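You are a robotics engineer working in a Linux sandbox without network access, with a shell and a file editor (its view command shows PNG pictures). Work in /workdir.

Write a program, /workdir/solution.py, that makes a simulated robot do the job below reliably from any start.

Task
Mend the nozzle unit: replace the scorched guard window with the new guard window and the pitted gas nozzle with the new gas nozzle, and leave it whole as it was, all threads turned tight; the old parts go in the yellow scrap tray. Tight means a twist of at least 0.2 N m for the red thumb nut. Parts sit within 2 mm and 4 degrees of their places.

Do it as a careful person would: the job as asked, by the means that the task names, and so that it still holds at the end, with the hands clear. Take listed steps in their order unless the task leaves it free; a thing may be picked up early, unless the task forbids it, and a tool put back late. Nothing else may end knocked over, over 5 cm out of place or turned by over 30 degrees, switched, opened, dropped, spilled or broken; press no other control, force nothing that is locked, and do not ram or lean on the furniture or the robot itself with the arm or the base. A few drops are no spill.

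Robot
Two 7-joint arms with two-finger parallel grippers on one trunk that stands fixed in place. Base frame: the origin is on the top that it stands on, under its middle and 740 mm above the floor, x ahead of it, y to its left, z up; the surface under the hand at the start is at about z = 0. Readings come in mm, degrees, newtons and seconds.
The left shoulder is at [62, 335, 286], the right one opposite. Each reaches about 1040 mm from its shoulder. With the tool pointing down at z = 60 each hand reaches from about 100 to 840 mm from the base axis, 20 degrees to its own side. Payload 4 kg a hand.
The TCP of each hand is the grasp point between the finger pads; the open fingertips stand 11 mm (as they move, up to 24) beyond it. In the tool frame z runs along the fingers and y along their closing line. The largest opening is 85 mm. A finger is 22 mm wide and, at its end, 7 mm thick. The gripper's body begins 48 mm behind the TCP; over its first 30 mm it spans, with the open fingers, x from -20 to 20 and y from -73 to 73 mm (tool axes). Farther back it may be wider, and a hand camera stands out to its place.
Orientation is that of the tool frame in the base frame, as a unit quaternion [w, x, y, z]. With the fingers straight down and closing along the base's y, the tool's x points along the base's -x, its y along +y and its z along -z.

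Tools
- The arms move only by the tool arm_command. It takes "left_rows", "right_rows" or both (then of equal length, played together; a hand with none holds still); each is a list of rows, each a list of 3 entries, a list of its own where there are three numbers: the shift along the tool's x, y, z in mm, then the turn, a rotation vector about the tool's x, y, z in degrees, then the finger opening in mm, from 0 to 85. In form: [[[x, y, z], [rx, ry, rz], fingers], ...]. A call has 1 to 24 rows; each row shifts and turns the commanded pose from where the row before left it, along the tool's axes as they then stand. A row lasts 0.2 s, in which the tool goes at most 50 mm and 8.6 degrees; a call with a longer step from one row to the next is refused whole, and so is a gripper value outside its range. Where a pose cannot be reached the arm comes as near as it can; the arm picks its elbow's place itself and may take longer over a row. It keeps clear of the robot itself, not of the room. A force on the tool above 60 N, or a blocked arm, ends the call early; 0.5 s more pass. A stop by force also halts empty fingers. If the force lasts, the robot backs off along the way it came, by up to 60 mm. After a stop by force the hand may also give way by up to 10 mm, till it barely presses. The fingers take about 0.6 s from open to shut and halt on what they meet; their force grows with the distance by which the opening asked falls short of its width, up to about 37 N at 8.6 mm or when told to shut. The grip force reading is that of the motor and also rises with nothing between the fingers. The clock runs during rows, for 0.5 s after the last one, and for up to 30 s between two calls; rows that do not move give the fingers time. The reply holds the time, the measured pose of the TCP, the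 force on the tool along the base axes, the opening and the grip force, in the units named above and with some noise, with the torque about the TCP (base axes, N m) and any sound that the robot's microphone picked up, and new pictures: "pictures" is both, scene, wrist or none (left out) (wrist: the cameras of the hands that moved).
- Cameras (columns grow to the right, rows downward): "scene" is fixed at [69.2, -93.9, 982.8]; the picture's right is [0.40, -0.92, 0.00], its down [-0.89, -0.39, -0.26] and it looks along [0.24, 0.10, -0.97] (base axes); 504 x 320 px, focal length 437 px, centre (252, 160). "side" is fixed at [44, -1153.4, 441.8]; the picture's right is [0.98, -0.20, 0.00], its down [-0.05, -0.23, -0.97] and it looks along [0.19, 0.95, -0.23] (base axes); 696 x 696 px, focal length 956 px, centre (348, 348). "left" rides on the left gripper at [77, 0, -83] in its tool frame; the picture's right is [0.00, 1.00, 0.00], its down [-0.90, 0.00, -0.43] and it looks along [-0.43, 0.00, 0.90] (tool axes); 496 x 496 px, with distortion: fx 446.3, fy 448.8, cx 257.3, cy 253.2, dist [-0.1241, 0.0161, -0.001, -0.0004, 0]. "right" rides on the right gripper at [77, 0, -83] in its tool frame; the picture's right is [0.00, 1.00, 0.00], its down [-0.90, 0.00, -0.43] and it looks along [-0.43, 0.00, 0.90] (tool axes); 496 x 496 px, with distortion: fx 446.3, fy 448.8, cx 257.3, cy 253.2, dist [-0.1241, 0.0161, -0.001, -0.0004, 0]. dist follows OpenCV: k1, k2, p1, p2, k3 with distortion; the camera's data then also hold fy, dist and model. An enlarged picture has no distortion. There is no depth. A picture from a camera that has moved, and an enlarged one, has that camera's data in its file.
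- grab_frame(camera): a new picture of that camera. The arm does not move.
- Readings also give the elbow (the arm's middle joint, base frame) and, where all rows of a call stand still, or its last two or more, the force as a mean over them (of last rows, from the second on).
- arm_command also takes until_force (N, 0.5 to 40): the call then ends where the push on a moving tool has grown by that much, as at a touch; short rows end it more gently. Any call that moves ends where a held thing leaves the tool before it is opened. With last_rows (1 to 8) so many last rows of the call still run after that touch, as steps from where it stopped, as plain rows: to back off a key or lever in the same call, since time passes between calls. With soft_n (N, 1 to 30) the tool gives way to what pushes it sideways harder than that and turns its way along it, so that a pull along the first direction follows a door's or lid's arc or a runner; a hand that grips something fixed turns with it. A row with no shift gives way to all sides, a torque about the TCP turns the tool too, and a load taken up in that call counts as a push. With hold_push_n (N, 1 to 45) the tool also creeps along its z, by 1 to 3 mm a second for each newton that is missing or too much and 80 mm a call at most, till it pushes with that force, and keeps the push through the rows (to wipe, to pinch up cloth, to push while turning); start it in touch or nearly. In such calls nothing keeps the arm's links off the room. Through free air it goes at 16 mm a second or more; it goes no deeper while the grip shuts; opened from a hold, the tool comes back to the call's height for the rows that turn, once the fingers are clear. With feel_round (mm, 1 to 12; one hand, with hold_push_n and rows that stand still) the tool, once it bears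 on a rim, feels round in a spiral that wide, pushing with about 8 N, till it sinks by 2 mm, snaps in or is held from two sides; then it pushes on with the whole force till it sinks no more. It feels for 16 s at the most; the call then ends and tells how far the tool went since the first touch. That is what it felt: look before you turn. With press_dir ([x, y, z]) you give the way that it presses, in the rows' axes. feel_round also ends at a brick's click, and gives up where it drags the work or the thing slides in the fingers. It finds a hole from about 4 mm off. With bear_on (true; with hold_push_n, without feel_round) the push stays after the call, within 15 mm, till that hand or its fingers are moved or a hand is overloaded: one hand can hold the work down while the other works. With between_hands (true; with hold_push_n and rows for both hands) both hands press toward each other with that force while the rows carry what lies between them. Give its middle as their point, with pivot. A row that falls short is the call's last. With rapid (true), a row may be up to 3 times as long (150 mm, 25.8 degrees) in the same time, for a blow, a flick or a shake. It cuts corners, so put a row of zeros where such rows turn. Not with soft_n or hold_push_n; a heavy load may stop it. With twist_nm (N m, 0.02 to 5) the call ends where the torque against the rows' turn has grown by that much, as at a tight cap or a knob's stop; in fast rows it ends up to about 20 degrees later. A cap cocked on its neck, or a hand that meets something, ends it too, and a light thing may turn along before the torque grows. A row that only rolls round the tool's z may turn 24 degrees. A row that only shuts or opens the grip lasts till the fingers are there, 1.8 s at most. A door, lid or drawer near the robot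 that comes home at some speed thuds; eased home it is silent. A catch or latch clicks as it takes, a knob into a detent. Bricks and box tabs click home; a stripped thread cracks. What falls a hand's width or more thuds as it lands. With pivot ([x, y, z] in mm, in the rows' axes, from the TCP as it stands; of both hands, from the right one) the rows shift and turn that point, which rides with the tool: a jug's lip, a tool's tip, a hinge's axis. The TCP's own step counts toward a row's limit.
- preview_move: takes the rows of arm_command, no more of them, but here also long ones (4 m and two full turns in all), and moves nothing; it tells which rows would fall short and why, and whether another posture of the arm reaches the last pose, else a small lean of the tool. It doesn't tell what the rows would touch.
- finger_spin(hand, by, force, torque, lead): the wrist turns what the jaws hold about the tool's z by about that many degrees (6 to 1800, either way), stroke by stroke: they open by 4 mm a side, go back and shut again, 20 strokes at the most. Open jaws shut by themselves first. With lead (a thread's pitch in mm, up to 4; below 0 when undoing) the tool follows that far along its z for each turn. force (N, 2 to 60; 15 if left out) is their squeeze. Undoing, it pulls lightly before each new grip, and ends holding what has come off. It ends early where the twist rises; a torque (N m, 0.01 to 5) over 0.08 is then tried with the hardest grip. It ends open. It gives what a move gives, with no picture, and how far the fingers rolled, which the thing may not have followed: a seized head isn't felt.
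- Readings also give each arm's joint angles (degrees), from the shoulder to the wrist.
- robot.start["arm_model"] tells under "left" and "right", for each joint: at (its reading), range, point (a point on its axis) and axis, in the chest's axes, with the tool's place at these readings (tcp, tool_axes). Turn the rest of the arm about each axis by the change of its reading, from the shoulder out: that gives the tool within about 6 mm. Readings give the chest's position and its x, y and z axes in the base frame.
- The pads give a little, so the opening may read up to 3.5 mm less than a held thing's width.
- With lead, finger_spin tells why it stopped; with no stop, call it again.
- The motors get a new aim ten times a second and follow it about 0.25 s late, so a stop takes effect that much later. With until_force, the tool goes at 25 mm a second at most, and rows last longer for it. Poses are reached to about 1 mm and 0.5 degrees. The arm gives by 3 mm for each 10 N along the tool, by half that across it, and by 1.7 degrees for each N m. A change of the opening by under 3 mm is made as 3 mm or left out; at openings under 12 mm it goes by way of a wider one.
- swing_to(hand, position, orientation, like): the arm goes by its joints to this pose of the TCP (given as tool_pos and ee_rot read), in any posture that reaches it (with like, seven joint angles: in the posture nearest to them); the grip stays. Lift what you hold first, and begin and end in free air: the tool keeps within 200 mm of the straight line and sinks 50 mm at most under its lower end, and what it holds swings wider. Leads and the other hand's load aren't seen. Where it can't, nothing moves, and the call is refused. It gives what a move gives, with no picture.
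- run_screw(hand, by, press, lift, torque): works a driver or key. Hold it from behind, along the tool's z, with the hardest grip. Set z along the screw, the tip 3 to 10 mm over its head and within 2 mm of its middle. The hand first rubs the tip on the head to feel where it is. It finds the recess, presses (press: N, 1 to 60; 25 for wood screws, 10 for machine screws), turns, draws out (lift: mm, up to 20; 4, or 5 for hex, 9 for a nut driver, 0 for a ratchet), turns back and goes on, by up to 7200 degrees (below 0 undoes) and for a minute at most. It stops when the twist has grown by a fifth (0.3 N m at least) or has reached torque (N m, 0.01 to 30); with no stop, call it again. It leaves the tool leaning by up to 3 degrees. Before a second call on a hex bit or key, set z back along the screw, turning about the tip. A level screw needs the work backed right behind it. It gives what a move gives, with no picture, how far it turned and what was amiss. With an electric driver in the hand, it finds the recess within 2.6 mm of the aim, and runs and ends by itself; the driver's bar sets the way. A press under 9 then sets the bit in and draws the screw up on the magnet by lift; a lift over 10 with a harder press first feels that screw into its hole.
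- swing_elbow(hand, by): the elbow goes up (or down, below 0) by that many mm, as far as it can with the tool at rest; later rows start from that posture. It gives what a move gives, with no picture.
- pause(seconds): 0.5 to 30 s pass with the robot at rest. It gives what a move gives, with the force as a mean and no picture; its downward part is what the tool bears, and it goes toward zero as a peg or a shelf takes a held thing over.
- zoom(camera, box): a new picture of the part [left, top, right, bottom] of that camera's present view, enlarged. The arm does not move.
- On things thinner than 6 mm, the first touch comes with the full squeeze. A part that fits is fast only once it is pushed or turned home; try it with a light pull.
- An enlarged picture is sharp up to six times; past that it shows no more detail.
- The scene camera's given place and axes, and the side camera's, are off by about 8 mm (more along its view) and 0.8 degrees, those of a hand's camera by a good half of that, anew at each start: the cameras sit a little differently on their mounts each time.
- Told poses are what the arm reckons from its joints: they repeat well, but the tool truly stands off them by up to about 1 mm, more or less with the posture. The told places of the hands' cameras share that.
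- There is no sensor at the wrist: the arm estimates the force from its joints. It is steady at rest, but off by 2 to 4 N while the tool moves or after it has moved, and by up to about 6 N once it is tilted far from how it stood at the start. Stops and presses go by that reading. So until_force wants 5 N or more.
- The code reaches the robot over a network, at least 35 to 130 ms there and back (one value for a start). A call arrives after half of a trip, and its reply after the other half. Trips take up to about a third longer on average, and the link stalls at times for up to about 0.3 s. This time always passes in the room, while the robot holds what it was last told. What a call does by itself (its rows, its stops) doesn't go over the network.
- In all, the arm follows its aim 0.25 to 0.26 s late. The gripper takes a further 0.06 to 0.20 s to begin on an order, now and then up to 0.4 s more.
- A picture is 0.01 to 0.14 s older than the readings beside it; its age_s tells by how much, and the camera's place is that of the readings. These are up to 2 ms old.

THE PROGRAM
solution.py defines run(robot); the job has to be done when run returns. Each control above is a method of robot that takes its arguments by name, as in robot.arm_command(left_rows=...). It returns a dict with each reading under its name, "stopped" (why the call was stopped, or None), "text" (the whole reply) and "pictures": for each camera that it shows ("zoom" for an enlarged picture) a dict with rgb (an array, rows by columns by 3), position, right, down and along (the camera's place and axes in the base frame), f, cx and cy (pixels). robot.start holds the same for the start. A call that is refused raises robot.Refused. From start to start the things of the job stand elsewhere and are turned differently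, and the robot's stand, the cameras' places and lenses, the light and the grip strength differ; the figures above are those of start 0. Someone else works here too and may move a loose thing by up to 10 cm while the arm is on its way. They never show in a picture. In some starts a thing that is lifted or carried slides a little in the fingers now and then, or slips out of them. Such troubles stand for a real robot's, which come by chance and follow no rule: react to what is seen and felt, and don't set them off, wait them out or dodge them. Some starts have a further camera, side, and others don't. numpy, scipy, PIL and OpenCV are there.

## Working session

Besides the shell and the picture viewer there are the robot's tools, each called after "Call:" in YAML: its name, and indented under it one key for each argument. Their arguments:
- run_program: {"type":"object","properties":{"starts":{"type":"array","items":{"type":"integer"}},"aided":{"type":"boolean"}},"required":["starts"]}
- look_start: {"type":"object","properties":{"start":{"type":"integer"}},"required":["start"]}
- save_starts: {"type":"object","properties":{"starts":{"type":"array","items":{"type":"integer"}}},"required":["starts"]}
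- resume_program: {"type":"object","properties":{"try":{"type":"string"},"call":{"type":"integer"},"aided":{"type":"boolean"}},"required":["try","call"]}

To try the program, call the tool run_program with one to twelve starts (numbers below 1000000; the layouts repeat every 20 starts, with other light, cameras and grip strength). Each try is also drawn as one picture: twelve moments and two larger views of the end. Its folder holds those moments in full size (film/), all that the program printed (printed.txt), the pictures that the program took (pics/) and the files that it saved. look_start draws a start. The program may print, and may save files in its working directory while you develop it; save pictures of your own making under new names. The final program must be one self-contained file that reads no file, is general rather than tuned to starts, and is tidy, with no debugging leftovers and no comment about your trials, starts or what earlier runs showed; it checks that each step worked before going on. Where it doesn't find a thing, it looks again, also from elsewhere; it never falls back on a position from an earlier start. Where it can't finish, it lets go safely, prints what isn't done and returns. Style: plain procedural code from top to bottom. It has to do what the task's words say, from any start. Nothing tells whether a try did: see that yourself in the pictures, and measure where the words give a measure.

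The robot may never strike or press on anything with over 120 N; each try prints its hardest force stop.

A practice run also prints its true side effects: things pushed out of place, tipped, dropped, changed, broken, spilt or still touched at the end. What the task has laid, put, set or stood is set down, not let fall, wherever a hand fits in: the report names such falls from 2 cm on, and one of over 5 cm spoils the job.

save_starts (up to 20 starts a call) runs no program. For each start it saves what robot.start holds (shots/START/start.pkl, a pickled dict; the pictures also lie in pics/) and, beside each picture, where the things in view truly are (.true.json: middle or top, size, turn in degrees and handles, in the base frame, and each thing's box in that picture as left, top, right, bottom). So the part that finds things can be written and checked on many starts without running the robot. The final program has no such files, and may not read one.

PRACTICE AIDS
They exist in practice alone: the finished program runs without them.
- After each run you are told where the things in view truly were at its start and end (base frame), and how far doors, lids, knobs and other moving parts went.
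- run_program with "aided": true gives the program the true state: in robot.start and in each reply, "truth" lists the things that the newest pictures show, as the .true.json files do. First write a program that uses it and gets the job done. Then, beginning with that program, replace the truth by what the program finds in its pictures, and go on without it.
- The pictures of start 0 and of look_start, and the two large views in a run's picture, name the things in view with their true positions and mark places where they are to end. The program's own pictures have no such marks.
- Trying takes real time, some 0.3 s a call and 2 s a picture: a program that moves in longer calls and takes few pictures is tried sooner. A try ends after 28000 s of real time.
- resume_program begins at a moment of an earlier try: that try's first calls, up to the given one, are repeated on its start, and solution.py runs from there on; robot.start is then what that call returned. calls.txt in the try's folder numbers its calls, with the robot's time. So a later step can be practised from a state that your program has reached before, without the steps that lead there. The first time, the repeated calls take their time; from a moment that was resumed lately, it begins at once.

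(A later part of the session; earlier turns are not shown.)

```bash
cd /workdir && sed -n 1,520p solution.py
```

```text
"""Mend the nozzle unit: new guard window, new gas nozzle, old ones into the scrap tray.

Lengths are in mm, angles in degrees, poses are 4 x 4 matrices in the base frame.
Things are found by colour, measured by fitting their edges in the hand cameras,
and moved with whichever hand reaches them with room to spare.
"""
from contextlib import suppress
from itertools import combinations, product

import cv2
import numpy as np
from scipy.optimize import least_squares
from scipy.spatial.transform import Rotation


# ---------------------------------------------------------------- poses

def pose(x=0.0, y=0.0, z=0.0, yaw=0.0, pitch=0.0, roll=0.0):
    """A shift, then turns about z, y and x."""
    (cz, cy, cx), (sz, sy, sx) = (f(np.radians([yaw, pitch, roll])) for f in (np.cos, np.sin))
    return np.array([[cz * cy, cz * sy * sx - sz * cx, cz * sy * cx + sz * sx, x],
                     [sz * cy, sz * sy * sx + cz * cx, sz * sy * cx - cz * sx, y],
                     [-sy, cy * sx, cy * cx, z],
                     [0.0, 0.0, 0.0, 1.0]])


inv = np.linalg.inv


def apply(T, points):
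    """Points moved by one pose, or by each of a stack of poses."""
    return points @ np.swapaxes(T[..., :3, :3], -1, -2) + T[..., None, :3, 3]


def wrap(angle):
    return (angle + 180.0) % 360.0 - 180.0


def yaw_of(T):
    return np.degrees(np.arctan2(T[..., 1, 0], T[..., 0, 0]))


def angle_between(a, b):
    return np.degrees(np.arccos(np.clip(np.sum(a * b, axis=-1), -1.0, 1.0)))


def unit_length(v):
    return v / (np.linalg.norm(v, axis=-1, keepdims=True) + 1e-9)


def distance(A, B):
    return np.linalg.norm(A[:3, 3] - B[:3, 3])


def turn_between(A, B):
    """The rotation vector that turns A into B, in A's axes."""
    return Rotation.from_matrix(A[:3, :3].T @ B[:3, :3]).as_rotvec(degrees=True)


# ---------------------------------------------------------------- shapes

def prism(z0, z1, r, r_top=None, size=None, at=(0, 0), hole=False, rims="tb"):
    """A cylinder, a cone or, with size, a box with corner radius r; rims names its sharp edges."""
    half = (0.0, 0.0) if size is None else (size[0] / 2 - r, size[1] / 2 - r)
    return dict(z=(z0, z1), r=(r, r if r_top is None else r_top), half=half, at=at,
                hole=hole, rims=rims)


def box(x0, x1, y0, y1, z0, z1, rims=""):
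    return prism(z0, z1, 0.5, size=(abs(x1 - x0), abs(y1 - y0)),
                 at=((x0 + x1) / 2, (y0 + y1) / 2), rims=rims)


STUDS = ((-52, 0), (52, 0))
STUD_TOP = 106.0
# Each shape begins with its widest prism; holes follow what they are cut from.
SHAPES = {
    "nut": [prism(5, 16, 13.5), prism(0, 5, 8, rims="b"), prism(0, 16, 4.3, hole=True)],
    "window": [prism(0, 14, 21), prism(0, 4.5, 17, hole=True, rims="b"), prism(9.5, 14, 17, hole=True, rims="t")],
    "pane": [prism(5, 12, 16)],
    "nozzle": [prism(0, 6, 17), prism(6, 26, 13, rims="b"), prism(26, 48, 13, 6.5, rims="t"),
               prism(0, 48, 4.3, hole=True, rims="t"), prism(0, 26, 10.5, hole=True, rims="b")],
    "retainer": [prism(0, 6, 14, size=(132, 54)), prism(0, 6, 14, hole=True)]
                + [prism(0, 6, 4.8, at=at, hole=True, rims="t") for at in STUDS],
    "block": [prism(0, 26, 14, size=(132, 54)), prism(20, 26, 17.9, hole=True, rims="t"),
              prism(10, 20, 10.8, hole=True), prism(0, 10, 21.8, hole=True, rims="b")]
             + [prism(0, 26, 4.8, at=at, hole=True) for at in STUDS],
    "stand": [prism(0, 6, 0.5, size=(130, 96), rims="t"), prism(6, 56, 30, rims=""),
              prism(54, 66, 14, size=(132, 54)), prism(62, 66, 21.8, hole=True, rims="t")]
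             + [prism(66, STUD_TOP, 4, at=at, rims="") for at in STUDS],
    "tray": [prism(0, 30, 9, 12, size=(144, 124)), prism(4, 30, 9, size=(144, 124), hole=True, rims="t")],
    "leaflet": [prism(0, 2, 0.5, size=(420, 297), rims="t")],
}
HEIGHTS = {"nut": 16, "window": 14, "nozzle": 48, "block": 26, "retainer": 6}
# For each kind of part: width between the pads, opening to pass over it, fingertips' height over its foot.
GRIPS = {"nut": (27, 38, 3.3), "window": (42, 56, 5.5), "nozzle": (26, 44, 8.0),
         "block": (54, 68, 6.0), "retainer": (54, 68, 1.2)}
# The ways in which a thing can rest on a level face, the usual one first.
RESTS = {
    "nut": [pose(), pose(0, 9, 13.5, roll=90), pose(0, -9, 13.5, roll=-90), pose(z=16, roll=180)],
    "window": [pose(), pose(0, 7, 21, roll=90), pose(0, -7, 21, roll=-90)],
    "nozzle": [pose(), pose(0, 20, 17.85, roll=101.3), pose(0, -20, 17.85, roll=-101.3)],
    "block": [pose(), pose(-13, 0, 66, pitch=90), pose(13, 0, 66, pitch=-90), pose(z=26, roll=180),
              pose(0, 13, 27, roll=90), pose(0, -13, 27, roll=-90)],
    "retainer": [pose()], "tray": [pose()], "leaflet": [pose(z=132.5, roll=63)],
}
# Some ways in which a fallen plate can lean on something.
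LEANS = [pose(z=66 * abs(np.sin(np.radians(a))), pitch=a) for a in (-28, -12, 12, 28)]
LEANS += [pose(z=27 * abs(np.sin(np.radians(a))), roll=a) for a in (-32, -15, 15, 32)]

# Bounds on log(red / green), log(blue / green) and log brightness, all relative to the table top.
COLOURS = {
    "table": ((-0.05, -0.07, -0.9), (0.05, 0.06, 0.6)),
    "red": ((0.6, -0.3, -9.0), (9.0, 0.5, 9.0)),
    "blue": ((-9.0, 0.38, -9.0), (-0.3, 9.0, 9.0)),
    "white": ((-0.14, 0.065, -1.0), (0.04, 0.25, 9.0)),
    "copper": ((0.2, -0.7, -1.25), (0.85, 0.12, 9.0)),
    "brass": ((-0.12, -1.2, -1.0), (0.24, -0.1, 9.0)),
    "glass": ((-0.27, 0.17, -0.7), (-0.1, 0.35, 0.0)),
    "yellow": ((-0.05, -9.0, -9.0), (0.33, -0.3, 9.0)),
    "burnt": ((0.04, -0.65, -9.0), (0.55, 0.14, -0.75)),
    "brown": ((0.06, -0.6, -9.0), (0.5, 0.08, -0.45)),
}


def fingertip(opening):
    """How far the fingertips stand beyond the TCP."""
    return 24.2 - 57.15 * (1 - np.sqrt(1 - ((opening / 2 - 6) / 57.15) ** 2))


def hand_shape(opening):
    tip, y = fingertip(opening), opening / 2
    shape = [box(-11, 11, s * y, s * (y + 7), tip - 38, tip) for s in (-1, 1)]
    shape += [box(-11, 11, s * (y + 7), s * (y + 14), tip - 38, tip - 6) for s in (-1, 1)]
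    shape += [box(-18, 18, s * y, s * (y + 33), tip - 62, tip - 38) for s in (-1, 1)]
    return shape + [box(-20, 20, -73, 73, -85, -48), prism(-340, -60, 48, rims=""),
                    box(55, 102, -18, 18, -115, -68), box(-64, -40, -18, 18, -122, -78),
                    box(40, 87, -47, 47, -162, -133)]


def outline(part, level, step):
    """Evenly spaced points round the lower (0) or upper (1) rim of a prism."""
    turn = np.radians(np.repeat([0, 90, 180, 270], 10) + np.tile(np.linspace(0, 90, 10), 4))
    corners = np.repeat([[1, 1], [-1, 1], [-1, -1], [1, -1]], 10, axis=0) * part["half"]
    line = part["at"] + corners + part["r"][level] * np.c_[np.cos(turn), np.sin(turn)]
    line = np.vstack([line, line[:1]])
    along = np.r_[0, np.cumsum(np.linalg.norm(np.diff(line, axis=0), axis=1))]
    s = np.linspace(0, along[-1], max(16, int(along[-1] / step)), endpoint=False)
    return np.c_[np.interp(s, along, line[:, 0]), np.interp(s, along, line[:, 1]),
                 np.full(len(s), float(part["z"][level]))]


def inside(shape, points, skin=0.0):
    """Which points lie in the shape, deeper than skin."""
    solid = np.zeros(points.shape[:-1], bool)
    for part in shape:
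        (z0, z1), (r0, r1) = part["z"], part["r"]
        depth = -skin if part["hole"] else skin
        layer = (points[..., 2] > z0 + min(depth, 0)) & (points[..., 2] < z1 - min(depth, 0))
        p = points[layer]
        out = np.maximum(np.abs(p[:, :2] - part["at"]) - part["half"], 0)
        layer[layer] = np.hypot(*out.T) < r0 + (r1 - r0) * (p[:, 2] - z0) / (z1 - z0) - depth
        solid = solid & ~layer if part["hole"] else solid | layer
    return solid


def filling(shape, count):
    """Up to count points strewn through the shape."""
    rims = np.vstack([outline(part, level, 10) for part in shape for level in (0, 1)])
    points = np.random.default_rng(0).uniform(rims.min(axis=0), rims.max(axis=0), (8 * count, 3))
    return points[inside(shape, points)][:count]


def sharp_edges(shape, eye, step):
    """Points and directions along a shape's rims, and along its outline as seen from eye."""
    points, directions = [], []
    for part in shape:
        for level in (0, 1):
            if "bt"[level] in part["rims"]:
                rim = outline(part, level, step)
                points.append(rim)
                directions.append(np.roll(rim, -1, axis=0) - np.roll(rim, 1, axis=0))
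        (z0, z1), (r0, r1) = part["z"], part["r"]
        towards = eye[:2] - part["at"]
        cosine = (r0 + (r1 - r0) * (eye[2] - z0) / (z1 - z0)) / (np.hypot(*towards) + 1e-6)
        if part["rims"] and not part["hole"] and not any(part["half"]) and abs(cosine) < 1:
            for turn in np.arctan2(towards[1], towards[0]) + np.array([-1, 1]) * np.arccos(cosine):
                ends = np.c_[part["at"] + np.outer([r0, r1], [np.cos(turn), np.sin(turn)]), [z0, z1]]
                share = np.linspace(0.1, 0.9, max(2, int((z1 - z0) / step)))[:, None]
                points.append(ends[0] + share * (ends[1] - ends[0]))
                directions.append(np.repeat([ends[1] - ends[0]], len(share), axis=0))
    return np.vstack(points), unit_length(np.vstack(directions))


# ---------------------------------------------------------------- pictures

def camera_pose(picture):
    T = pose(*picture["position"])
    T[:3, :3] = Rotation.from_matrix(np.c_[picture["right"], picture["down"], picture["along"]]).as_matrix()
    return T


def make_shot(picture, T):
    """A picture taken from pose T, with the maps that the searches and fits work on."""
    rgb = picture["rgb"].astype(np.float32)
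    soft = cv2.GaussianBlur(np.log(rgb + 30), (0, 0), 0.8)
    gx, gy = (cv2.Sobel(soft, -1, dx, 1 - dx) / 8 for dx in (1, 0))
    energy = (gx * gx + gy * gy).sum(axis=2)
    faint = float(np.clip(3 * np.sqrt(np.median(energy)), 0.02, 0.04))
    grain = np.dstack([(gx * gx - gy * gy).sum(axis=2), 2 * (gx * gy).sum(axis=2)])
    grain = cv2.GaussianBlur(grain / (energy[..., None] + 4 * faint ** 2), (0, 0), 1.0)
    red, green, blue = np.moveaxis(np.log(cv2.GaussianBlur(rgb, (0, 0), 0.8) + 12), 2, 0)
    tint = np.dstack([red - green, blue - green, (red + green + blue) / 3])
    beige = tint[cv2.inRange(tint, (-0.1, -0.3, 4.4), (0.16, -0.07, 5.6)) > 0]
    table = np.median(beige, axis=0) if len(beige) > 2000 else np.float32([0.04, -0.14, 5.15])
    return dict(T=T, f=np.array([picture["f"], picture.get("fy", picture["f"])]),
                c=np.array([picture["cx"], picture["cy"]]), dist=picture.get("dist", np.zeros(5)),
                size=np.array(rgb.shape[1::-1]), soft=soft, faint=faint, grain=grain,
                tint=tint - table, fingers=[])


def project(shot, points):
    q = (points - shot["T"][:3, 3]) @ shot["T"][:3, :3]
    x, y = (np.clip(q[..., k] / np.maximum(q[..., 2], 1e-3), -1.2, 1.2) for k in (0, 1))
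    k1, k2, p1, p2, k3 = shot["dist"]
    r2 = x * x + y * y
    gain = 1 + r2 * (k1 + r2 * (k2 + r2 * k3))
    return shot["c"] + shot["f"] * np.stack([x * gain + 2 * p1 * x * y + p2 * (r2 + 2 * x * x),
                                             y * gain + 2 * p2 * x * y + p1 * (r2 + 2 * y * y)], axis=-1)


def in_picture(shot, uv):
    return np.all((uv > 4) & (uv < shot["size"] - 5), axis=-1)


def pixels(image, uv):
    index = np.rint(uv).astype(int)
    return image[np.clip(index[..., 1], 0, image.shape[0] - 1), np.clip(index[..., 0], 0, image.shape[1] - 1)]


def fill(image, uv, value):
    cv2.fillConvexPoly(image, cv2.convexHull(np.rint(uv).astype(np.int32)), float(value))


def in_sight(shot, points, bodies):
    """Which points the camera sees past the bodies, a list of (shape, pose)."""
    seen = in_picture(shot, project(shot, points))
    rays = shot["T"][:3, 3] - points[seen]
    steps = np.r_[0.7, 1.5, np.arange(3.0, 60, 2.5), np.arange(60.0, 280, 5)]
    steps = np.minimum(steps, np.linalg.norm(rays, axis=1)[:, None] - 40)
    samples = points[seen, None] + unit_length(rays)[:, None] * steps[..., None]
    hidden = np.zeros(len(rays), bool)
    for shape, T in bodies:
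        hidden |= inside(shape, apply(inv(T), samples), skin=0.1).any(axis=1)
    seen[seen] = ~hidden
    return seen


def visible_edges(shot, bodies, others):
    """The points on the bodies' edges that are in sight, and their normals in the picture."""
    eye = shot["T"][:3, 3]
    points, directions = [], []
    for shape, T in bodies:
        step = np.clip(np.linalg.norm(eye - T[:3, 3]) / 70, 1.5, 5)
        p, d = sharp_edges(shape, apply(inv(T), eye[None])[0], step)
        points.append(apply(T, p))
        directions.append(d @ T[:3, :3].T)
    points, directions = np.vstack(points), np.vstack(directions)
    seen = in_sight(shot, points, bodies + others)
    points, directions = points[seen], directions[seen]
    along = unit_length(project(shot, points + 0.2 * directions) - project(shot, points))
    return points, along[:, ::-1] * [1, -1]


def edge_scores(shot, points, normals, moves):
    """How well the edge points lie on like-running picture edges after each of the moves."""
    doubled = np.c_[normals[:, 0] ** 2 - normals[:, 1] ** 2, 2 * normals[:, 0] * normals[:, 1]]
    grain = pixels(shot["grain"], project(shot, apply(moves, points)))
    return (grain * doubled).sum(axis=-1).mean(axis=-1)


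def edge_offsets(shot, uv, normals, reach):
    """Pixels along each normal to the nearest clear edge, and that edge's weight."""
    s = np.arange(-reach - 1.0, reach + 1.01, 0.5)
    grid = (uv[:, None] + normals[:, None] * s[:, None]).astype(np.float32)
    profile = cv2.remap(shot["soft"], grid, None, cv2.INTER_LINEAR, borderMode=cv2.BORDER_REPLICATE)
    slope = np.linalg.norm(profile[:, 2:] - profile[:, :-2], axis=2)
    before, here, after, s = slope[:, :-2], slope[:, 1:-1], slope[:, 2:], s[2:-2]
    merit = np.sqrt(here) * ((here >= before) & (here > after)) * np.exp(-(s / reach) ** 2)
    best = np.arange(len(uv)), merit.argmax(axis=1)
    shift = 0.25 * (after - before)[best] / np.maximum((2 * here - before - after)[best], 1e-6)
    weight = np.clip(here[best] / shot["faint"] - 0.5, 0, 1) * (merit[best] > 0)
    return s[best[1]] + np.clip(shift, -0.25, 0.25), weight


def fit_edges(shot, bodies, others, frame, spans, play):
    """The rigid move that lays the bodies' edges on the picture's, and the share of them that fit.

    Moves are x, y, z, yaw, pitch, roll in frame. They are tried on a grid within
    spans first, then refined; play is how far each is likely to be off."""
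    points, normals = visible_edges(shot, bodies, others)
    if len(points) < 25:
        return np.eye(4), 0.0
    back = inv(frame)
    uv = project(shot, points)
    nudges = np.array([frame @ pose(*row) @ back for row in 0.01 * np.eye(6)])
    shifts = (project(shot, apply(nudges, points)) - uv) / 0.01
    steps = 2.5 / (np.sqrt(((shifts * normals).sum(axis=2) ** 2).mean(axis=1) * 2) + 1e-6)
    while np.prod(2 * np.ceil(spans / steps) + 1) > 60000:
        steps *= 1.1
    axes = [np.linspace(-span, span, 2 * int(np.ceil(span / step)) + 1) for span, step in zip(spans, steps)]
    grid = np.stack(np.meshgrid(*axes), axis=-1).reshape(-1, 6)
    moves = np.tile(np.eye(4), (len(grid), 1, 1))
    moves[:, :3, :3] = Rotation.from_euler("ZYX", grid[:, 3:], degrees=True).as_matrix()
    moves[:, :3, 3] = grid[:, :3]
    few = slice(None, None, 1 + len(points) // 200)
    scores = np.concatenate([edge_scores(shot, points[few], normals[few], frame @ moves[k:k + 2000] @ back)
                             for k in range(0, len(moves), 2000)])
    x = grid[np.argmax(scores - 0.02 * ((grid / (np.array(spans) + 1e-6)) ** 2).sum(axis=1))]
    stiffness = 9.0 / np.maximum(play, 1e-3) ** 2
    for reach in (4, 3, 2.5, 2.5):
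        move = frame @ pose(*x) @ back
        if reach != 2.5:
            points, normals = visible_edges(shot, [(shape, move @ T) for shape, T in bodies], others)
            if len(points) < 25:
                return np.eye(4), 0.0
            points = apply(inv(move), points)
        uv = project(shot, apply(move, points))
        offset, weight = edge_offsets(shot, uv, normals, reach)
        nudges = np.array([frame @ pose(*(x + row)) @ back for row in 0.01 * np.eye(6)])
        J = ((project(shot, apply(nudges, points)) - uv) * normals).sum(axis=2).T / 0.01
        change = np.zeros(6)
        for _ in range(5):
            w = weight / (1 + ((offset - J @ change) / (0.3 * reach)) ** 2) ** 2
            change = np.linalg.solve(J.T * w @ J + np.diag(stiffness), J.T * w @ offset - stiffness * x)
        x = x + change
    return frame @ pose(*x) @ back, float(np.mean(weight * (np.abs(offset - J @ change) < 1.5)))


def colour_map(shot, colours):
    """1 where the picture has one of the named colours, else 0."""
    masks = [cv2.inRange(shot["tint"], *COLOURS[colour]) for colour in colours.split()]
    return np.any(masks, axis=0).astype(np.float32)


def colour_hits(shot, shape, colour, ground, rest, yaws, centre, radius, others):
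    """The poses, turned from rest and within radius of centre, that best cover the colour, with scores.

    Round the shape there should be the ground colour or, with none given, any but its own."""
    unknown = np.ones(shot["size"][::-1], np.uint8)
    unknown[1:-1, 1:-1] = 0
    for other, T in others:
        for part in other:
            rims = apply(T, np.vstack([outline(part, level, 20) for level in (0, 1)]))
            if not part["hole"]:
                fill(unknown, project(shot, rims), 1)
    match = colour_map(shot, colour) * (1 - unknown)
    alien = (1 - colour_map(shot, ground)) * (1 - unknown) if ground else match
    step = np.clip(shape[0]["half"][0] / 15 + 2.5, 2.5, 12)
    span = np.arange(-radius, radius + step, step)
    grid = np.stack(np.meshgrid(centre[0] + span, centre[1] + span, [0.0]), axis=-1)[:, :, 0]
    body = apply(rest, filling(shape, 120))
    ring = apply(rest, outline(dict(shape[0], r=np.add(shape[0]["r"], 1.5 * step)), 1, 2.5 * step))
    if shape is SHAPES["nozzle"] and rest[2, 2] < 0.5:      # lying, it reaches far out of the ring round its flange
        ring = body.mean(axis=0) + outline(prism(0, 0, 20, size=(42, 62)), 0, 2.5 * step)
    spots = grid[cv2.blur(pixels(match, project(shot, grid + body.mean(axis=0))), (11, 11)) > 0.1]
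    scores = np.zeros((len(spots), len(yaws)))
    for k, yaw in enumerate(yaws):
        for points, evidence in ((body, match + 0.4 * unknown), (ring, -0.3 * match - 0.5 * alien - 0.15 * unknown)):
            uv = project(shot, apply(pose(yaw=yaw), points) + spots[:, None])
            scores[:, k] += pixels(evidence, uv).mean(axis=1)
    hits = []
    while len(hits) < 12 and scores.size and scores.max() > 0.25:
        best, k = np.unravel_index(scores.argmax(), scores.shape)
        hits.append((pose(*spots[best], yaw=yaws[k]) @ rest, scores[best, k]))
        scores[np.linalg.norm(spots - spots[best], axis=1) < 5 * step] = 0
    return hits


# ---------------------------------------------------------------- what is known

COLOUR_OF = {"old window": "brown", "new window": "brass glass", "old nozzle": "burnt", "new nozzle": "copper",
             "block": "blue", "retainer": "white", "first nut": "red", "second nut": "red",
             "tray": "yellow", "leaflet": "white"}
SEATS = {"stand": pose(), "old window": pose(z=62), "new window": pose(z=62), "block": pose(z=66),
         "old nozzle": pose(z=86), "new nozzle": pose(z=86), "retainer": pose(z=92),
         "first nut": pose(*STUDS[0], 98), "second nut": pose(*STUDS[1], 98)}
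PLATE_TOPS = {"stand": 66, "block": 92, "retainer": 98}
ROUND, PLATES = ("nut", "window", "nozzle"), ("block", "retainer")
TRAY_FLOOR, TRAY_HALF, FOOT_HALF = 4.0, (66, 56), (65, 48)

now = {}        # the robot, its last reply, the working hand, what that holds and how
arms = {}       # for each hand: shoulder, opening asked, camera mount, where it sees the unit
places = {}     # poses of the things that stand free
seated = []     # the parts that make up the unit at present


def kind(name):
    return name.split()[-1]


def where(name):
    if name in seated:
        return arms[now["hand"]]["unit"] @ SEATS[name]
    if name == now["held"]:
        return tool_pose() @ now["in hand"]
    return places[name]


def bodies(names):
    return [(SHAPES[kind(name)], where(name)) for name in names]


def all_but(*names):
    return bodies(name for name in seated + list(places) + [now["held"]] if name and name not in names)


def is_over(T, face, half):
    return bool(np.all(np.abs((inv(face) @ T)[:2, 3]) < half))


def in_tray(name):
    return name in places and name in SEATS and is_over(places[name], places["tray"], TRAY_HALF)


def on_unit(name, T):
    return name in SEATS and T[2, 3] > 50 and is_over(T, where("stand"), (80, 40))


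def middle_of(name, T):
    return T @ pose(z=HEIGHTS.get(kind(name), 0) / 2)


def quarter_turns(T):
    """0 for a thing that stands upright, 1 for one on its side, 2 for one on its head."""
    return np.rint(1 - T[..., 2, 2]).astype(int)


def measure(shot, name, T, frame, spans, play):
    """The thing's pose near T and how well it fits the picture; (None, 0) if it isn't there."""
    shape, others = SHAPES[kind(name)], all_but(name) + shot["fingers"]
    move, fit = fit_edges(shot, [(shape, T)], others, frame, spans, play)
    points = apply(move @ T, filling(shape, 150))
    points = points[in_sight(shot, points, others)]
    colour = pixels(colour_map(shot, COLOUR_OF[name]), project(shot, points)).sum() / max(len(points), 25)
    there = fit > 0.45 and colour > np.interp(fit, (0.6, 0.85), (0.4, 0.1))
    return (move @ T, fit + min(colour, 0.6)) if there else (None, 0)


def measure_resting(shot, name, T, span):
    """Measures a thing that rests within span of T.

    On the unit it may sit cocked, a nozzle may lie across the edge of the unit's foot, and a plate may lean."""
    turn = 5 if kind(name) not in ROUND else 12 if quarter_turns(T) == 1 else 0
    askew = kind(name) in PLATES and np.abs(T[2, :3]).max() < 0.997
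    cocked = 7 if askew or on_unit(name, T) else 0
    frame = pose(*T[:3, 3], yaw=yaw_of(T))
    best, merit = measure(shot, name, T, frame, (span, span, cocked, turn, cocked, 0),
                          (20, 20, cocked, 2 * turn, cocked, cocked))
    if kind(name) == "nozzle" and turn and not cocked and is_over(T, where("stand"), np.add(FOOT_HALF, 30)):
        frame = pose(*middle_of(name, T)[:2, 3], 21, yaw_of(T))
        guess = frame @ pose(roll=79 * np.sign(T[2, 1])) @ inv(middle_of(name, pose()))
        propped, fit = measure(shot, name, guess, frame, (7, 9, 0, 18, 0, 7), (20, 20, 2, 30, 1, 12))
        if fit > merit + 0.05:
            best, merit = propped, fit
    if name == "block" and not cocked and not quarter_turns(T) % 2:
        guess = T @ pose(z=HEIGHTS["block"], roll=180)
        turned_over, fit = measure(shot, name, guess, frame, (span, span, 0, turn, 0, 0), (20, 20, 0, 10, 0, 0))
        if fit > merit + 0.05:
            best, merit = turned_over, fit
    if kind(name) in PLATES and not cocked and T[2, 2] > 0.997 and merit < 1.3 and distance(shot["T"], T) > 200:
        to_beat = merit + 0.1
        for lean in LEANS:
            guess = pose(*(shot["T"] - T)[:2, 3] * lean[2, 3] / shot["T"][2, 3]) @ T @ lean
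            leaning, fit = measure(shot, name, guess, guess, (7, 7, 0, 7, 0, 0), (20, 20, 3, 10, 8, 8))
            if fit > to_beat:
                best, merit, to_beat = leaning, fit, fit
    return best, merit


def faces(name):
    """The level faces a thing may rest on: what they belong to, their colour, their pose, half their size."""
    yield [], "table" if name in SEATS else None, pose(), (np.inf, np.inf)
    if name in SEATS:
        plates = [plate for plate in PLATE_TOPS if plate in seated]
        yield ["tray"], "yellow", places["tray"] @ pose(z=TRAY_FLOOR), TRAY_HALF
        yield plates, None, where("stand") @ pose(z=6), FOOT_HALF
        for height in (PLATE_TOPS[plates[-1]], STUD_TOP - 3):
            yield plates, None, where("stand") @ pose(z=height), (75, 35)


def candidates(shot, name, rest, face, centre, radius):
    """Poses, with scores, at which the picture's colours suggest the thing, resting in that way on that face."""
    bearers, ground, top, half = face
    if name == "leaflet":
        yaws = yaw_of(where("stand")) + np.r_[-32:33:4, 148:213:4]
    elif kind(name) in ROUND and quarter_turns(rest) != 1:
        yaws = [yaw_of(places.get(name, top))]
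    else:
        yaws = yaw_of(places.get(name, top)) + np.arange(-90.0, 90.0, 7.5)
    looks = SHAPES[kind(name)], COLOUR_OF[name], ground
    if name == "new window" and not quarter_turns(rest):
        looks = SHAPES["pane"], "glass", None
    area = (top[:2, 3], 85) if bearers else (centre, radius)
    hits = colour_hits(shot, *looks, pose(z=top[2, 3]) @ rest, yaws, *area, all_but(name, *bearers) + shot["fingers"])
    if name == "leaflet":       # it faces the unit
        hits = [(T, score) for T, score in hits if (inv(T) @ where("stand"))[2, 3] > 0]
    return [(T, score) for T, score in hits if is_over(middle_of(name, T), top, np.add(half, 4))][:6]


def spot(shot, name, centre, radius, ways=None, beat=0.0):
    """Searches a picture for a thing and notes its place, if one fits better than beat.

    ways is how many of the ways in which it may rest are tried, the likeliest first."""
    best, body = None, filling(SHAPES[kind(name)], 60)
    for rest, face in list(product(RESTS[kind(name)], faces(name)))[:ways]:
        fits = []
        for guess, score in candidates(shot, name, rest, face, centre, radius):
            T, merit = measure_resting(shot, name, guess, dict(leaflet=24, tray=8).get(name, 5))
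            if name == "new window" and quarter_turns(rest):    # the tray's and the stand's rims look much like that
```

```bash
cd /workdir && sed -n 520,1060p solution.py
```

```text
            if name == "new window" and quarter_turns(rest):    # the tray's and the stand's rims look much like that
                merit = merit - 0.3 if merit > 1.45 else 0
            if merit > max(beat, 1.3 * ("stand" in face[0])):
                if name not in SEATS or in_sight(shot, apply(T, body), all_but(name) + shot["fingers"]).mean() > 0.4:
                    fits.append((merit + score, merit, T))
        if fits:
            _, merit, best = max(fits, key=lambda fit: fit[0])
            beat = merit + 0.02
    if best is not None:
        places[name] = best
    return best is not None


def back_in_seat(shot, name):
    """Whether the picture shows the part sitting properly in the unit; it is then noted as seated."""
    if name not in SEATS or distance(places[name], where("stand") @ pose(z=90)) > 130:
        return False
    if any(np.allclose(SEATS[name], SEATS[other]) for other in seated):
        return False
    seat = where("stand") @ SEATS[name]
    T, _ = measure(shot, name, seat, seat, (1, 1, 3, 0, 0, 0), (0.6, 0.6, 5, 0.3, 3, 3))
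    allowed = 2.6 if kind(name) == "nozzle" else 1.8
    if T is None or distance(T, seat) > allowed or angle_between(T[:3, 2], seat[:3, 2]) > 3:
        return False
    del places[name]
    seated.append(name)
    return True


def whole_unit(T):
    names = ("stand", "block", "old nozzle", "retainer", "first nut", "second nut")
    return [(SHAPES[kind(name)], T @ SEATS[name]) for name in names]


def spot_unit(shot, centre, radius):
    """The pose in which a picture shows the whole unit, told by its pair of red nuts, or None."""
    hits = colour_hits(shot, SHAPES["nut"], "red", None, pose(z=98), [0.0], centre, radius, shot["fingers"])
    nuts = [T for T, score in hits if score > 0.5]
    best, best_fit = None, 0.45
    for A, B in combinations(nuts, 2):
        if abs(distance(A, B) - 104) < 12:
            dx, dy = A[:2, 3] - B[:2, 3]
            T = pose(*(A + B)[:2, 3] / 2, yaw=np.degrees(np.arctan2(dy, dx)))
            move, fit = fit_edges(shot, whole_unit(T), shot["fingers"], T @ pose(z=98),
                                  (8, 8, 14, 3, 0, 0), (10, 10, 15, 5, 1, 1))
            if fit > best_fit:
                best, best_fit = move @ T, fit
    return best


def remeasure_unit(shot):
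    """Corrects the unit's place, as the working hand reckons it, if enough of it shows."""
    frame = where("stand")
    move, fit = fit_edges(shot, bodies(seated), all_but(*seated) + shot["fingers"], frame,
                          (1.5, 1.5, 0, 0, 0, 0), (0.8, 0.8, 0, 0.3, 0, 0))
    if fit > 0.5:
        arms[now["hand"]]["unit"] = move @ frame


# ---------------------------------------------------------------- room and reach

CELL, MAP_ORIGIN, MAP_SIZE = 2.0, np.array([-200.0, -850.0]), (850, 600)
POST = [prism(0, 60, 50), box(-95, 88, -28, 28, 0, 115), box(-200, 15, -22, 22, 0, 900)]
ARM_BASE = [prism(0, 900, 56)]
UPPER_ARM, FOREARM, WRIST_TO_TCP = 420.0, 314.0, 310.0
PARKED_JOINTS = [-72, 13, 0, 75, 0, 92, 70]


def cells(points):
    return (points[..., :2] - MAP_ORIGIN) / CELL


def height_map(*without):
    """The height of all that stands on the table, the robot's own post and arm bases included."""
    heights = np.zeros(MAP_SIZE, np.float32)
    fixed = [(POST, pose())] + [(ARM_BASE, pose(*arm["shoulder"][:2])) for arm in arms.values()]
    for shape, T in fixed + all_but(now["held"], *without):
        layer = np.zeros_like(heights)
        for part in sorted(shape, key=lambda part: part["z"][1]):
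            rims = apply(T, np.vstack([outline(part, level, 6) for level in (0, 1)]))
            low, high = rims[:, 2].min(), rims[:, 2].max()
            if not part["hole"]:
                for level in np.arange(low, high, 12):
                    fill(layer, cells(rims[rims[:, 2] >= level]), min(high, level + 12))
            elif any(part["half"]):
                fill(layer, cells(rims), low)
        heights = np.maximum(heights, layer)
    return heights


def unmapped_heights(points):
    """How high things that aren't on the map may stand: low round the unit, tall behind the leaflet and far out."""
    tall = np.ones(points.shape[:-1], bool)
    if "leaflet" in places:
        easel = pose(*places["leaflet"][:2, 3], yaw=yaw_of(places["leaflet"]))
        tall = apply(inv(easel), points)[..., 1] > 50
        tall |= np.linalg.norm(points[..., :2] - where("stand")[:2, 3], axis=-1) > 520
    return np.where(tall, 280.0, 50.0)


def widened(heights, margin):
    size = 2 * int(round(margin / CELL)) + 1
    return cv2.dilate(heights, cv2.getStructuringElement(cv2.MORPH_ELLIPSE, (size, size)))


def hull_points(shape):
    rims = [outline(part, level, 9) for part in shape for level in (0, 1) if not part["hole"]]
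    return np.vstack(rims + [filling(shape, 200)])


def wrists_of(tools):
    return tools[:, :3, 3] - WRIST_TO_TCP * tools[:, :3, 2]


def posture(hand, tools):
    """For each tool pose, with the elbow up: the wrist's distance from the shoulder, its bend, its roll."""
    wrist = wrists_of(tools) - arms[hand]["shoulder"]
    reach = np.linalg.norm(wrist, axis=1)
    cosine = (reach ** 2 + FOREARM ** 2 - UPPER_ARM ** 2) / (2 * reach * FOREARM)
    slope = np.arcsin(wrist[:, 2] / reach) - np.arccos(np.clip(cosine, -1, 1))
    forearm = np.c_[unit_length(wrist[:, :2]) * np.cos(slope)[:, None], np.sin(slope)]
    hinge = np.cross(forearm, tools[:, :3, 2])
    roll = np.arctan2((hinge * tools[:, :3, 0]).sum(axis=1), -(hinge * tools[:, :3, 1]).sum(axis=1))
    return reach, angle_between(forearm, tools[:, :3, 2]), np.degrees(roll)


def pose_costs(hand, tools, points, maps):
    """How awkward each tool pose is: infinite where it is out of reach or the points would touch.

    maps are height maps, widened by a narrow, a middling and a wide margin."""
    reach, bend, roll = posture(hand, tools)
    cost = (0.4 * np.maximum(np.abs(roll) - 100, 0) + 2 * np.maximum(28 - bend, 0)
            + 0.4 * np.maximum(reach - 600, 0) + 0.03 * np.abs(roll))
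    x, y, _ = wrists_of(tools).T
    across = np.clip(-y * np.sign(arms[hand]["shoulder"][1]), 0, 100)
    cost += 3 * np.maximum(60 + across - x, 0) * (across > 0)       # the arm has to pass the robot's post
    free = (reach > 262) & (reach < 705) & (bend > 10) & (bend < 110) & (np.abs(roll) < 152) & (tools[:, 2, 2] < -0.5)
    placed = apply(tools[free], points)
    touching = [(placed[..., 2] < pixels(heights, cells(placed))).sum(axis=1) for heights in maps]
    cost[free] += np.where(touching[0] > 0, np.inf, 14 * np.sqrt(touching[1]) + 5 * np.sqrt(touching[2]))
    return np.where(free, cost, np.inf)


def margin_maps(*without):
    heights = height_map(*without)
    return [widened(heights, margin) for margin in (2, 8, 18)]


def room_map(free):
    """For each cell of a map, the distance to the nearest one that is not free."""
    return CELL * cv2.distanceTransform(free.astype(np.uint8), cv2.DIST_L2, 5)


# ---------------------------------------------------------------- moving

class Slipped(Exception):
    """The held part is no longer between the fingers."""


def reading(what):
    return now["reply"][now["hand"] + "_" + what]


def tool_pose():
    w, x, y, z = reading("ee_rot")
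    T = pose(*reading("tool_pos"))
    T[:3, :3] = Rotation.from_quat([x, y, z, w]).as_matrix()
    return T


def gripping(name):
    return reading("opening") > GRIPS[kind(name)][0] - 6 and "left the tool" not in (now["reply"].get("stopped") or "")


def rows_through(poses):
    rows, last = [], tool_pose()
    for T in poses:
        shift, turn = np.round([(inv(last) @ T)[:3, 3], turn_between(last, T)], 4).tolist()
        rows.append([shift, turn, arms[now["hand"]]["opening"]])
        last = T
    return rows


def play(poses, **options):
    """Moves the working hand through the poses, a row each. False if the call was stopped."""
    now["reply"] = now["robot"].arm_command(**{now["hand"] + "_rows": rows_through(poses[:24])}, **options)
    if now["held"] and not gripping(now["held"]):
        raise Slipped
    if now["reply"]["stopped"]:
        return False
    return len(poses) <= 24 or play(straight(tool_pose(), poses[24], 48) + poses[25:], **options)


def straight(start, goal, step):
    """Poses along a straight way, at most step mm and 8 degrees apart."""
    turn = turn_between(start, goal)
    count = int(np.ceil(max(distance(start, goal) / step, np.linalg.norm(turn) / 8, 0.01)))
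    poses = []
    for share in np.arange(1, count + 1) / count:
        poses.append(pose(*(start + share * (goal - start))[:3, 3]))
        poses[-1][:3, :3] = start[:3, :3] @ Rotation.from_rotvec(share * turn, degrees=True).as_matrix()
    return poses


def move(goal, step=30, **options):
    return play(straight(tool_pose(), goal, step), **options)


def rise(by, step=30, **options):
    return move(pose(z=by) @ tool_pose(), step, **options)


def set_fingers(opening):
    arms[now["hand"]]["opening"] = opening
    play([tool_pose()])


def wrist_roll():
    return reading("joint angles")[6] * (1 if now["hand"] == "right" else -1)


def way_to(goal):
    """Poses round the shoulder to the goal, each as high as the hand and its load need to pass."""
    arm, ends = arms[now["hand"]], np.array([tool_pose(), goal])
    x, y = (ends[:, :2, 3] - arm["shoulder"][:2]).T
    radius, azimuth = np.hypot(x, y), np.degrees(np.arctan2(y, x))
    angles = Rotation.from_matrix(ends[:, :3, :3]).as_euler("ZYX", degrees=True)
    angles[:, 2] %= 360
    turn = azimuth[1] - azimuth[0] + posture(now["hand"], ends)[2][1] - wrist_roll()
    angles[1, 0] = angles[0, 0] + turn + wrap(angles[1, 0] - angles[0, 0] - turn)
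    ends = np.c_[radius, azimuth, ends[:, 2, 3], angles]
    length = np.hypot(np.ptp(radius), np.radians(np.ptp(azimuth)) * radius.max())
    count = int(np.ceil(max(length / (28 if now["held"] else 42), np.linalg.norm(np.ptp(angles, axis=0)) / 7.8, 1)))
    way = np.array([pose(*arm["shoulder"][:2], yaw=a) @ pose(r, 0, z, yaw - a, pitch, roll)
                    for r, a, z, yaw, pitch, roll in np.linspace(*ends, count + 1)])
    points = hull_points(hand_shape(max(arm["opening"], reading("opening"))))
    if now["held"]:
        points = np.vstack([points, apply(now["in hand"], hull_points(SHAPES[kind(now["held"])]))])
    placed = apply(way, points)
    ground = np.maximum(pixels(widened(height_map(), 18), cells(placed)), unmapped_heights(placed))
    lifts = np.where(ground > 800, 0, ground + 14 - placed[..., 2]).max(axis=1)
    wrists = wrists_of(way) - arm["shoulder"]
    lifts = np.maximum(lifts, np.sqrt(np.maximum(275 ** 2 - (wrists[:, :2] ** 2).sum(axis=1), 0)) - wrists[:, 2])
    heights = np.pad(way[:, 2, 3] + np.maximum(lifts, 0), 1, mode="edge")
    way[:, 2, 3] = np.maximum.reduce([heights[:-2], heights[1:-1], heights[2:]])
    way[:, :2, 3] -= unit_length(wrists[:, :2]) * np.maximum(posture(now["hand"], way)[0] - 705, 0)[:, None] * 1.1
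    return list(way) + [goal]


def in_reach(poses):
    preview = now["robot"].preview_move(**{now["hand"] + "_rows": rows_through(poses)})
    return "every row is in reach" in preview["text"]


def raise_elbow():
    now["reply"] = now["robot"].swing_elbow(hand=now["hand"], by=300)


def travel(goal, then=None):
    """Goes to the goal over all that is in the way, if it and the pose then are within reach."""
    way = way_to(goal)
    sample = way[:-2:1 + len(way) // 18] + way[-2:] + ([] if then is None else [then])
    if not in_reach(sample):
        raise_elbow()
        if not in_reach(sample):
            return False
    poses = [tool_pose()]
    for T in way:
        poses += straight(poses[-1], T, 32 if now["held"] else 48)
    if not play(poses[1:]):
        rise(30)
        return False
    return distance(tool_pose(), goal) < 6


def park():
    """Takes the working hand up and out to its own side, with the elbow up and the joints unwound."""
    x, y, _ = arms[now["hand"]]["shoulder"]
    goal = pose(x, y, yaw=72 * np.sign(y)) @ pose(420, 0, 380, -70 * np.sign(y), 0, 180)
    if distance(tool_pose(), goal) > 20 and not travel(goal):
        rise(max(380 - tool_pose()[2, 3], 10))
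    if np.abs(np.subtract(reading("joint angles"), PARKED_JOINTS)).max() > 20:
        turn = np.roll(Rotation.from_matrix(goal[:3, :3]).as_quat(), 1)
        try:
            now["reply"] = now["robot"].swing_to(hand=now["hand"], position=goal[:3, 3].tolist(),
                                                 orientation=turn.tolist(), like=PARKED_JOINTS)
        except now["robot"].Refused:
            raise_elbow()


def use(hand):
    if hand != now["hand"]:
        park()
        now["hand"] = hand


# ---------------------------------------------------------------- looking

def look():
    """A picture from the working hand's camera, taken at rest."""
    play([tool_pose()], pictures="wrist")
    arm, picture, tool = arms[now["hand"]], now["reply"]["pictures"][now["hand"]], tool_pose()
    told = arm.setdefault("told mount", inv(tool) @ camera_pose(picture))
    tool[:3, :3] = camera_pose(picture)[:3, :3] @ told[:3, :3].T
    shot = make_shot(picture, tool @ arm.get("mount", told))
    shot.update(tool=tool, fingers=[(hand_shape(max(reading("opening"), 0))[:6], tool)])
    return shot


def look_at_scene():
    park()
    picture = now["robot"].grab_frame(camera="scene")["pictures"]["scene"]
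    return make_shot(picture, now["scene shift"] @ camera_pose(picture))


def views_of(hand, point, height):
    """Tool poses from which the hand's camera sees the point from all sides, and their costs."""
    views = np.array([pose(*point[:2], height, yaw) @ pose(x=0.36 * (height - point[2]) - 35, roll=180)
                      for yaw in range(0, 360, 15)])
    return views, pose_costs(hand, views, hull_points(hand_shape(85)), margin_maps())


def look_over(point, height):
    """Takes a hand over the point and looks; None if neither gets there."""
    for hand in sorted(arms, key=lambda hand: hand != now["hand"])[:1 if now["held"] else 2]:
        views, costs = views_of(hand, point, height)
        if np.isfinite(costs.min()):
            use(hand)
            costs += 0.2 * np.abs(wrap(yaw_of(views) - yaw_of(tool_pose())))
            if travel(views[costs.argmin()]):
                return look()
    return None


def sweep(centre):
    """Hand camera pictures of the whole table, nearest to centre first, each with the point it shows."""
    points = [np.array([x, y, 0.0]) for x in (190, 400, 610) for y in (-420, -210, 0, 210, 420)]
    for point in sorted(points, key=lambda point: np.linalg.norm(point[:2] - centre)):
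        shot = look_over(point, 320)
        if shot is not None:
            yield shot, point


def seen_near(name, point):
    """Looks from close above whether the thing is near the point, and notes its place."""
    shot = look_over([*point, 0], 240)
    return shot is not None and (back_in_seat(shot, name) or spot(shot, name, point, 260))


def find(name):
    """Looks for a thing where it last was, then with the scene camera, then all over the table."""
    last = places.get(name, where("stand"))[:2, 3]
    if name in places and seen_near(name, last):
        return
    scene = look_at_scene()
    spot(scene, "leaflet", where("stand")[:2, 3], 360)
    if spot(scene, name, last, 520) and seen_near(name, places[name][:2, 3]):
        return
    if not any(spot(shot, name, point, 300) for shot, point in sweep(last)):
        raise RuntimeError(f"the {name} is nowhere to be seen")


def calibrate(hand, guess):
    """Looks at the unit from three sides to learn where the hand's camera and the unit really are."""
    use(hand)
    views, costs = views_of(hand, [*guess[:2, 3], 70], 225 if "leaflet" in places else 300)
    rolls = posture(hand, views)[2]
    sightings = []
    for roll in sorted((-115, 0, 115), key=lambda roll: roll * (1 if hand == "left" else -1)):
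        if travel(views[np.argmin(np.abs(rolls - roll) + 1e3 * np.isinf(costs))]):
            shot = look()
            T = spot_unit(shot, guess[:2, 3], 110)
            if T is not None:
                T = fit_edges(shot, whole_unit(T), shot["fingers"], T @ pose(z=98), [0] * 6, (9, 9, 9, 3, 2, 2))[0] @ T
                points = visible_edges(shot, whole_unit(T), shot["fingers"])[0]
                sightings.append((shot, apply(inv(T), points), project(shot, points)))
                guess = pose(*T[:2, 3], yaw=yaw_of(guess) + wrap(2 * (yaw_of(T) - yaw_of(guess))) / 2)
                if abs(wrap(yaw_of(T) - yaw_of(guess))) > 90:
                    sightings[-1][1][:, :2] *= -1

    def misses(x):
        errors = [project(dict(shot, T=shot["T"] @ pose(*x[:6])), apply(guess @ pose(*x[6:8], yaw=x[8]), points)) - uv
                  for shot, points, uv in sightings]
        return np.concatenate([e.ravel() / np.sqrt(len(e)) for e in errors] + [x[:6] / (30, 30, 30, 2, 2, 2)])

    if len(sightings) < 2:
        return False
    x = least_squares(misses, np.zeros(9)).x
    arms[hand].update(mount=arms[hand]["told mount"] @ pose(*x[:6]), unit=guess @ pose(*x[6:8], yaw=x[8]))
    return np.linalg.norm(misses(x)) < 4


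def survey():
    """Finds the unit and all the other things, and calibrates both hand cameras on the unit."""
    for hand in ("left", "right"):
        now["hand"] = hand
        park()
    scene = look_at_scene()
    seen = spot_unit(scene, (400, 0), 500)
    unit = seen
    if unit is None:
        sightings = (spot_unit(shot, point, 300) for shot, point in sweep((300, 0)))
        unit = next((T for T in sightings if T is not None), None)
    if unit is None:
        raise RuntimeError("the nozzle unit is nowhere to be seen")
    unit = pose(*unit[:2, 3], yaw=yaw_of(unit))
    for arm in arms.values():
        arm["unit"] = unit
    seated.extend(["stand", "old window", "block", "old nozzle", "retainer", "first nut", "second nut"])
    spot(scene, "leaflet", unit[:2, 3], 360)
    for hand in ("left", "right"):
        if not (calibrate(hand, unit) or calibrate(hand, arms[hand]["unit"])):
            raise RuntimeError(f"the {hand} hand's camera gives no clear view of the unit")
    if seen is not None:
        now["scene shift"] = pose(*(where("stand") - unit)[:2, 3])
        scene["T"] = now["scene shift"] @ scene["T"]
    middle = where("stand")[:2, 3]
    if not spot(scene, "leaflet", middle, 360):
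        any(spot(shot, "leaflet", point, 360) for shot, point in sweep(middle))
    for name in ("tray", "new window", "new nozzle"):
        if not spot(scene, name, middle, 520, ways=1):
            find(name)
    rows, columns = np.indices(MAP_SIZE)
    uv = project(scene, np.dstack([MAP_ORIGIN + CELL * np.dstack([columns, rows]), 0 * rows]))
    now["bare table"] = pixels(cv2.medianBlur(colour_map(scene, "table"), 3), uv) * in_picture(scene, uv)


# ---------------------------------------------------------------- planning grips

# The height of a part's foot at which it is free of the unit.
FREE_AT = {"nut": STUD_TOP, "window": 66, "nozzle": 92, "block": STUD_TOP, "retainer": 134}
# How the hand may lean against the axis of a part that stands upright, lies, or stands on its head.
LEANS_OF_GRIP = ((0, 15, -15, 30, -30), (-50, -57, 43, 90, -90, 70, -70, 120, -120), (40, -40, 0, 20, -20))
DOWN = (0, 0, -1)


def grasp(name, lean):
    """The tool's pose in a part's frame, for a grip that leans about the closing line."""
    width, _, tips = GRIPS[kind(name)]
    sine, cosine = np.sin(np.radians(lean)), np.cos(np.radians(lean))
    aside, past = (9 * sine, 0) if abs(lean) <= 30 else (0, 5)
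    return (pose(z=tips + abs(11 * sine) - aside * sine + past * cosine, pitch=lean, roll=180)
            @ pose(x=aside, z=past - fingertip(width)))


def held_as(name, grip):
    """The part's pose in the tool's frame; a round part's x axis is taken along the closing line."""
    return inv(grip) @ pose(yaw=np.degrees(np.arctan2(grip[1, 1], grip[0, 1])) * (kind(name) in ROUND))


def hand_points(name):
    width, opening, _ = GRIPS[kind(name)]
    return np.vstack([hull_points(hand_shape(opening)), hull_points(hand_shape(width)[:2])])


def spins(name, step):
    return np.array([pose(yaw=yaw) for yaw in range(0, 360, step if kind(name) in ROUND else 180)])


def stroke_poses(hand, nut, grip):
    """The tool round a nut, at every 20 degrees of a stroke, from its anticlockwise end."""
    x, y = nut[:2, 3] - arms[hand]["shoulder"][:2]
    middle = np.degrees(np.arctan2(y, x)) - yaw_of(grip)
    return np.array([pose(*nut[:3, 3], yaw=middle + turn) for turn in range(140, -141, -20)]) @ grip


def aside_goals(name):
    """Poses on bare table with room round the part and nothing under its way to the unit, and their costs."""
    room = room_map(now["bare table"] * (height_map(name) == 0))
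    passage = room_map(height_map(name, *seated) == 0)
    x, y = where("stand")[:2, 3]
    spots = [(x + dx, y + dy) for dx in range(-300, 301, 25) for dy in range(-300, 301, 25)]
    goals = np.array([pose(*at, yaw=yaw) for at in spots if pixels(room, cells(np.array(at))) > 35
                      for yaw in ([0] if kind(name) in ROUND else range(0, 180, 30))]).reshape(-1, 4, 4)
    gaps = pixels(room, cells(apply(goals, outline(SHAPES[kind(name)][0], 0, 15)))).min(axis=1)
    costs = 2.5 * np.maximum(55 - gaps, 0) + 0.3 * np.linalg.norm(goals[:, :2, 3] - (x, y), axis=1)
    costs += 0.4 * np.maximum(160 - goals[:, 0, 3], 0) + 10 * np.maximum(110 - goals[:, 0, 3], 0)
    costs += 0.7 * np.maximum(80 - pixels(passage, cells(np.linspace(goals[:, :2, 3], (x, y), 12))).min(axis=0), 0)
    best = [k for k in np.argsort(costs) if gaps[k] > 15][:120:1 if kind(name) not in ROUND else 3]
    return goals[best], costs[best]


def goals_for(name, destination):
    """The poses in which the part may end, and their costs.

    One that has fallen over is stood up, by way of lying where it can be gripped again if need be."""
    if destination == "unit":
        turns = spins(name, 10) if kind(name) in ROUND else pose()[None]
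        return where("stand") @ SEATS[name] @ turns, np.zeros(len(turns))
    if destination == "tray":
        spots = [(x, y) for x in (-32, -16, 0, 16, 32) for y in (-18, 0, 18)]
        goals = places["tray"] @ np.array([pose(x, y, TRAY_FLOOR) for x, y in spots])
        costs = np.array([32.0 - abs(x) + abs(y) / 2 for x, y in spots])
    else:
        goals, costs = aside_goals(name)
    rests = RESTS[kind(name)][:(1, 3, 4)[quarter_turns(where(name))]]
    turns = np.array([turn @ rest for turn in spins(name, 20) for rest in rests])
    goals, costs = (goals[:, None] @ turns).reshape(-1, 4, 4), np.repeat(costs, len(turns))
    if destination == "aside" and len(rests) > 1:
        lying, maps = quarter_turns(goals) == 1, margin_maps(name)
        next_grips = [pose_costs(hand, goals[lying] @ turn @ grasp(name, -57), hand_points(name), maps)
                      for hand in arms for turn in spins(name, 90)]
        costs[lying] += np.min(next_grips, axis=0, initial=200)
        costs += 400 * quarter_turns(goals)
    return goals, costs


def placing_costs(hand, name, in_hand, goals, destination, maps):
    """The cost of bringing a part, held as in_hand, to each of the goals."""
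    points = hand_points(name)
    if destination != "unit":
        points = np.vstack([points, apply(in_hand, hull_points(SHAPES[kind(name)]))])
        return pose_costs(hand, pose(z=1) @ goals @ inv(in_hand), points, maps)
    if angle_between(in_hand[:3, 2], DOWN) > (4 if kind(name) == "nut" else 38):
        return np.full(len(goals), np.inf)
    if kind(name) == "nut":
        tools = stroke_poses(hand, goals[0], inv(in_hand))
        return np.full(len(goals), pose_costs(hand, tools, points, margin_maps(name, *seated)).mean())
    return pose_costs(hand, goals @ inv(in_hand), points, maps)


def plan_grips(name, destination):
    """Ways to grip the part from which it can be taken to the destination: (hand, grasp), best first."""
    T, maps, (goals, goal_costs) = where(name), margin_maps(name), goals_for(name, destination)
    top_end = pose(z=HEIGHTS[kind(name)] + 2, roll=180) if quarter_turns(T) == 2 else pose()
    plans = []
    for lean in LEANS_OF_GRIP[quarter_turns(T)]:
        for hand in arms:
            grasps = spins(name, 10) @ top_end @ grasp(name, lean)
            tools = T @ grasps
            costs = pose_costs(hand, tools, hand_points(name), maps) + 3 * angle_between(tools[:, :3, 2], DOWN)
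            costs += 0.05 * np.abs(wrap(yaw_of(tools) - yaw_of(tool_pose()))) if hand == now["hand"] else 45
            costs[np.abs(tools[:, 2, 1]) > 0.36] = np.inf
            onward = None
            for k in np.argsort(costs)[:18:3] if kind(name) in ROUND else (0, 1):
                if np.isfinite(costs[k]) and (onward is None or kind(name) not in ROUND):
                    placing = placing_costs(hand, name, held_as(name, grasps[k]), goals, destination, maps)
                    onward = np.min(goal_costs + placing, initial=np.inf)
                if np.isfinite(costs[k]) and np.isfinite(onward):
                    plans.append((costs[k] + onward, hand, grasps[k]))
        if plans and min(plan[0] for plan in plans) < 45 + goal_costs.min():
```

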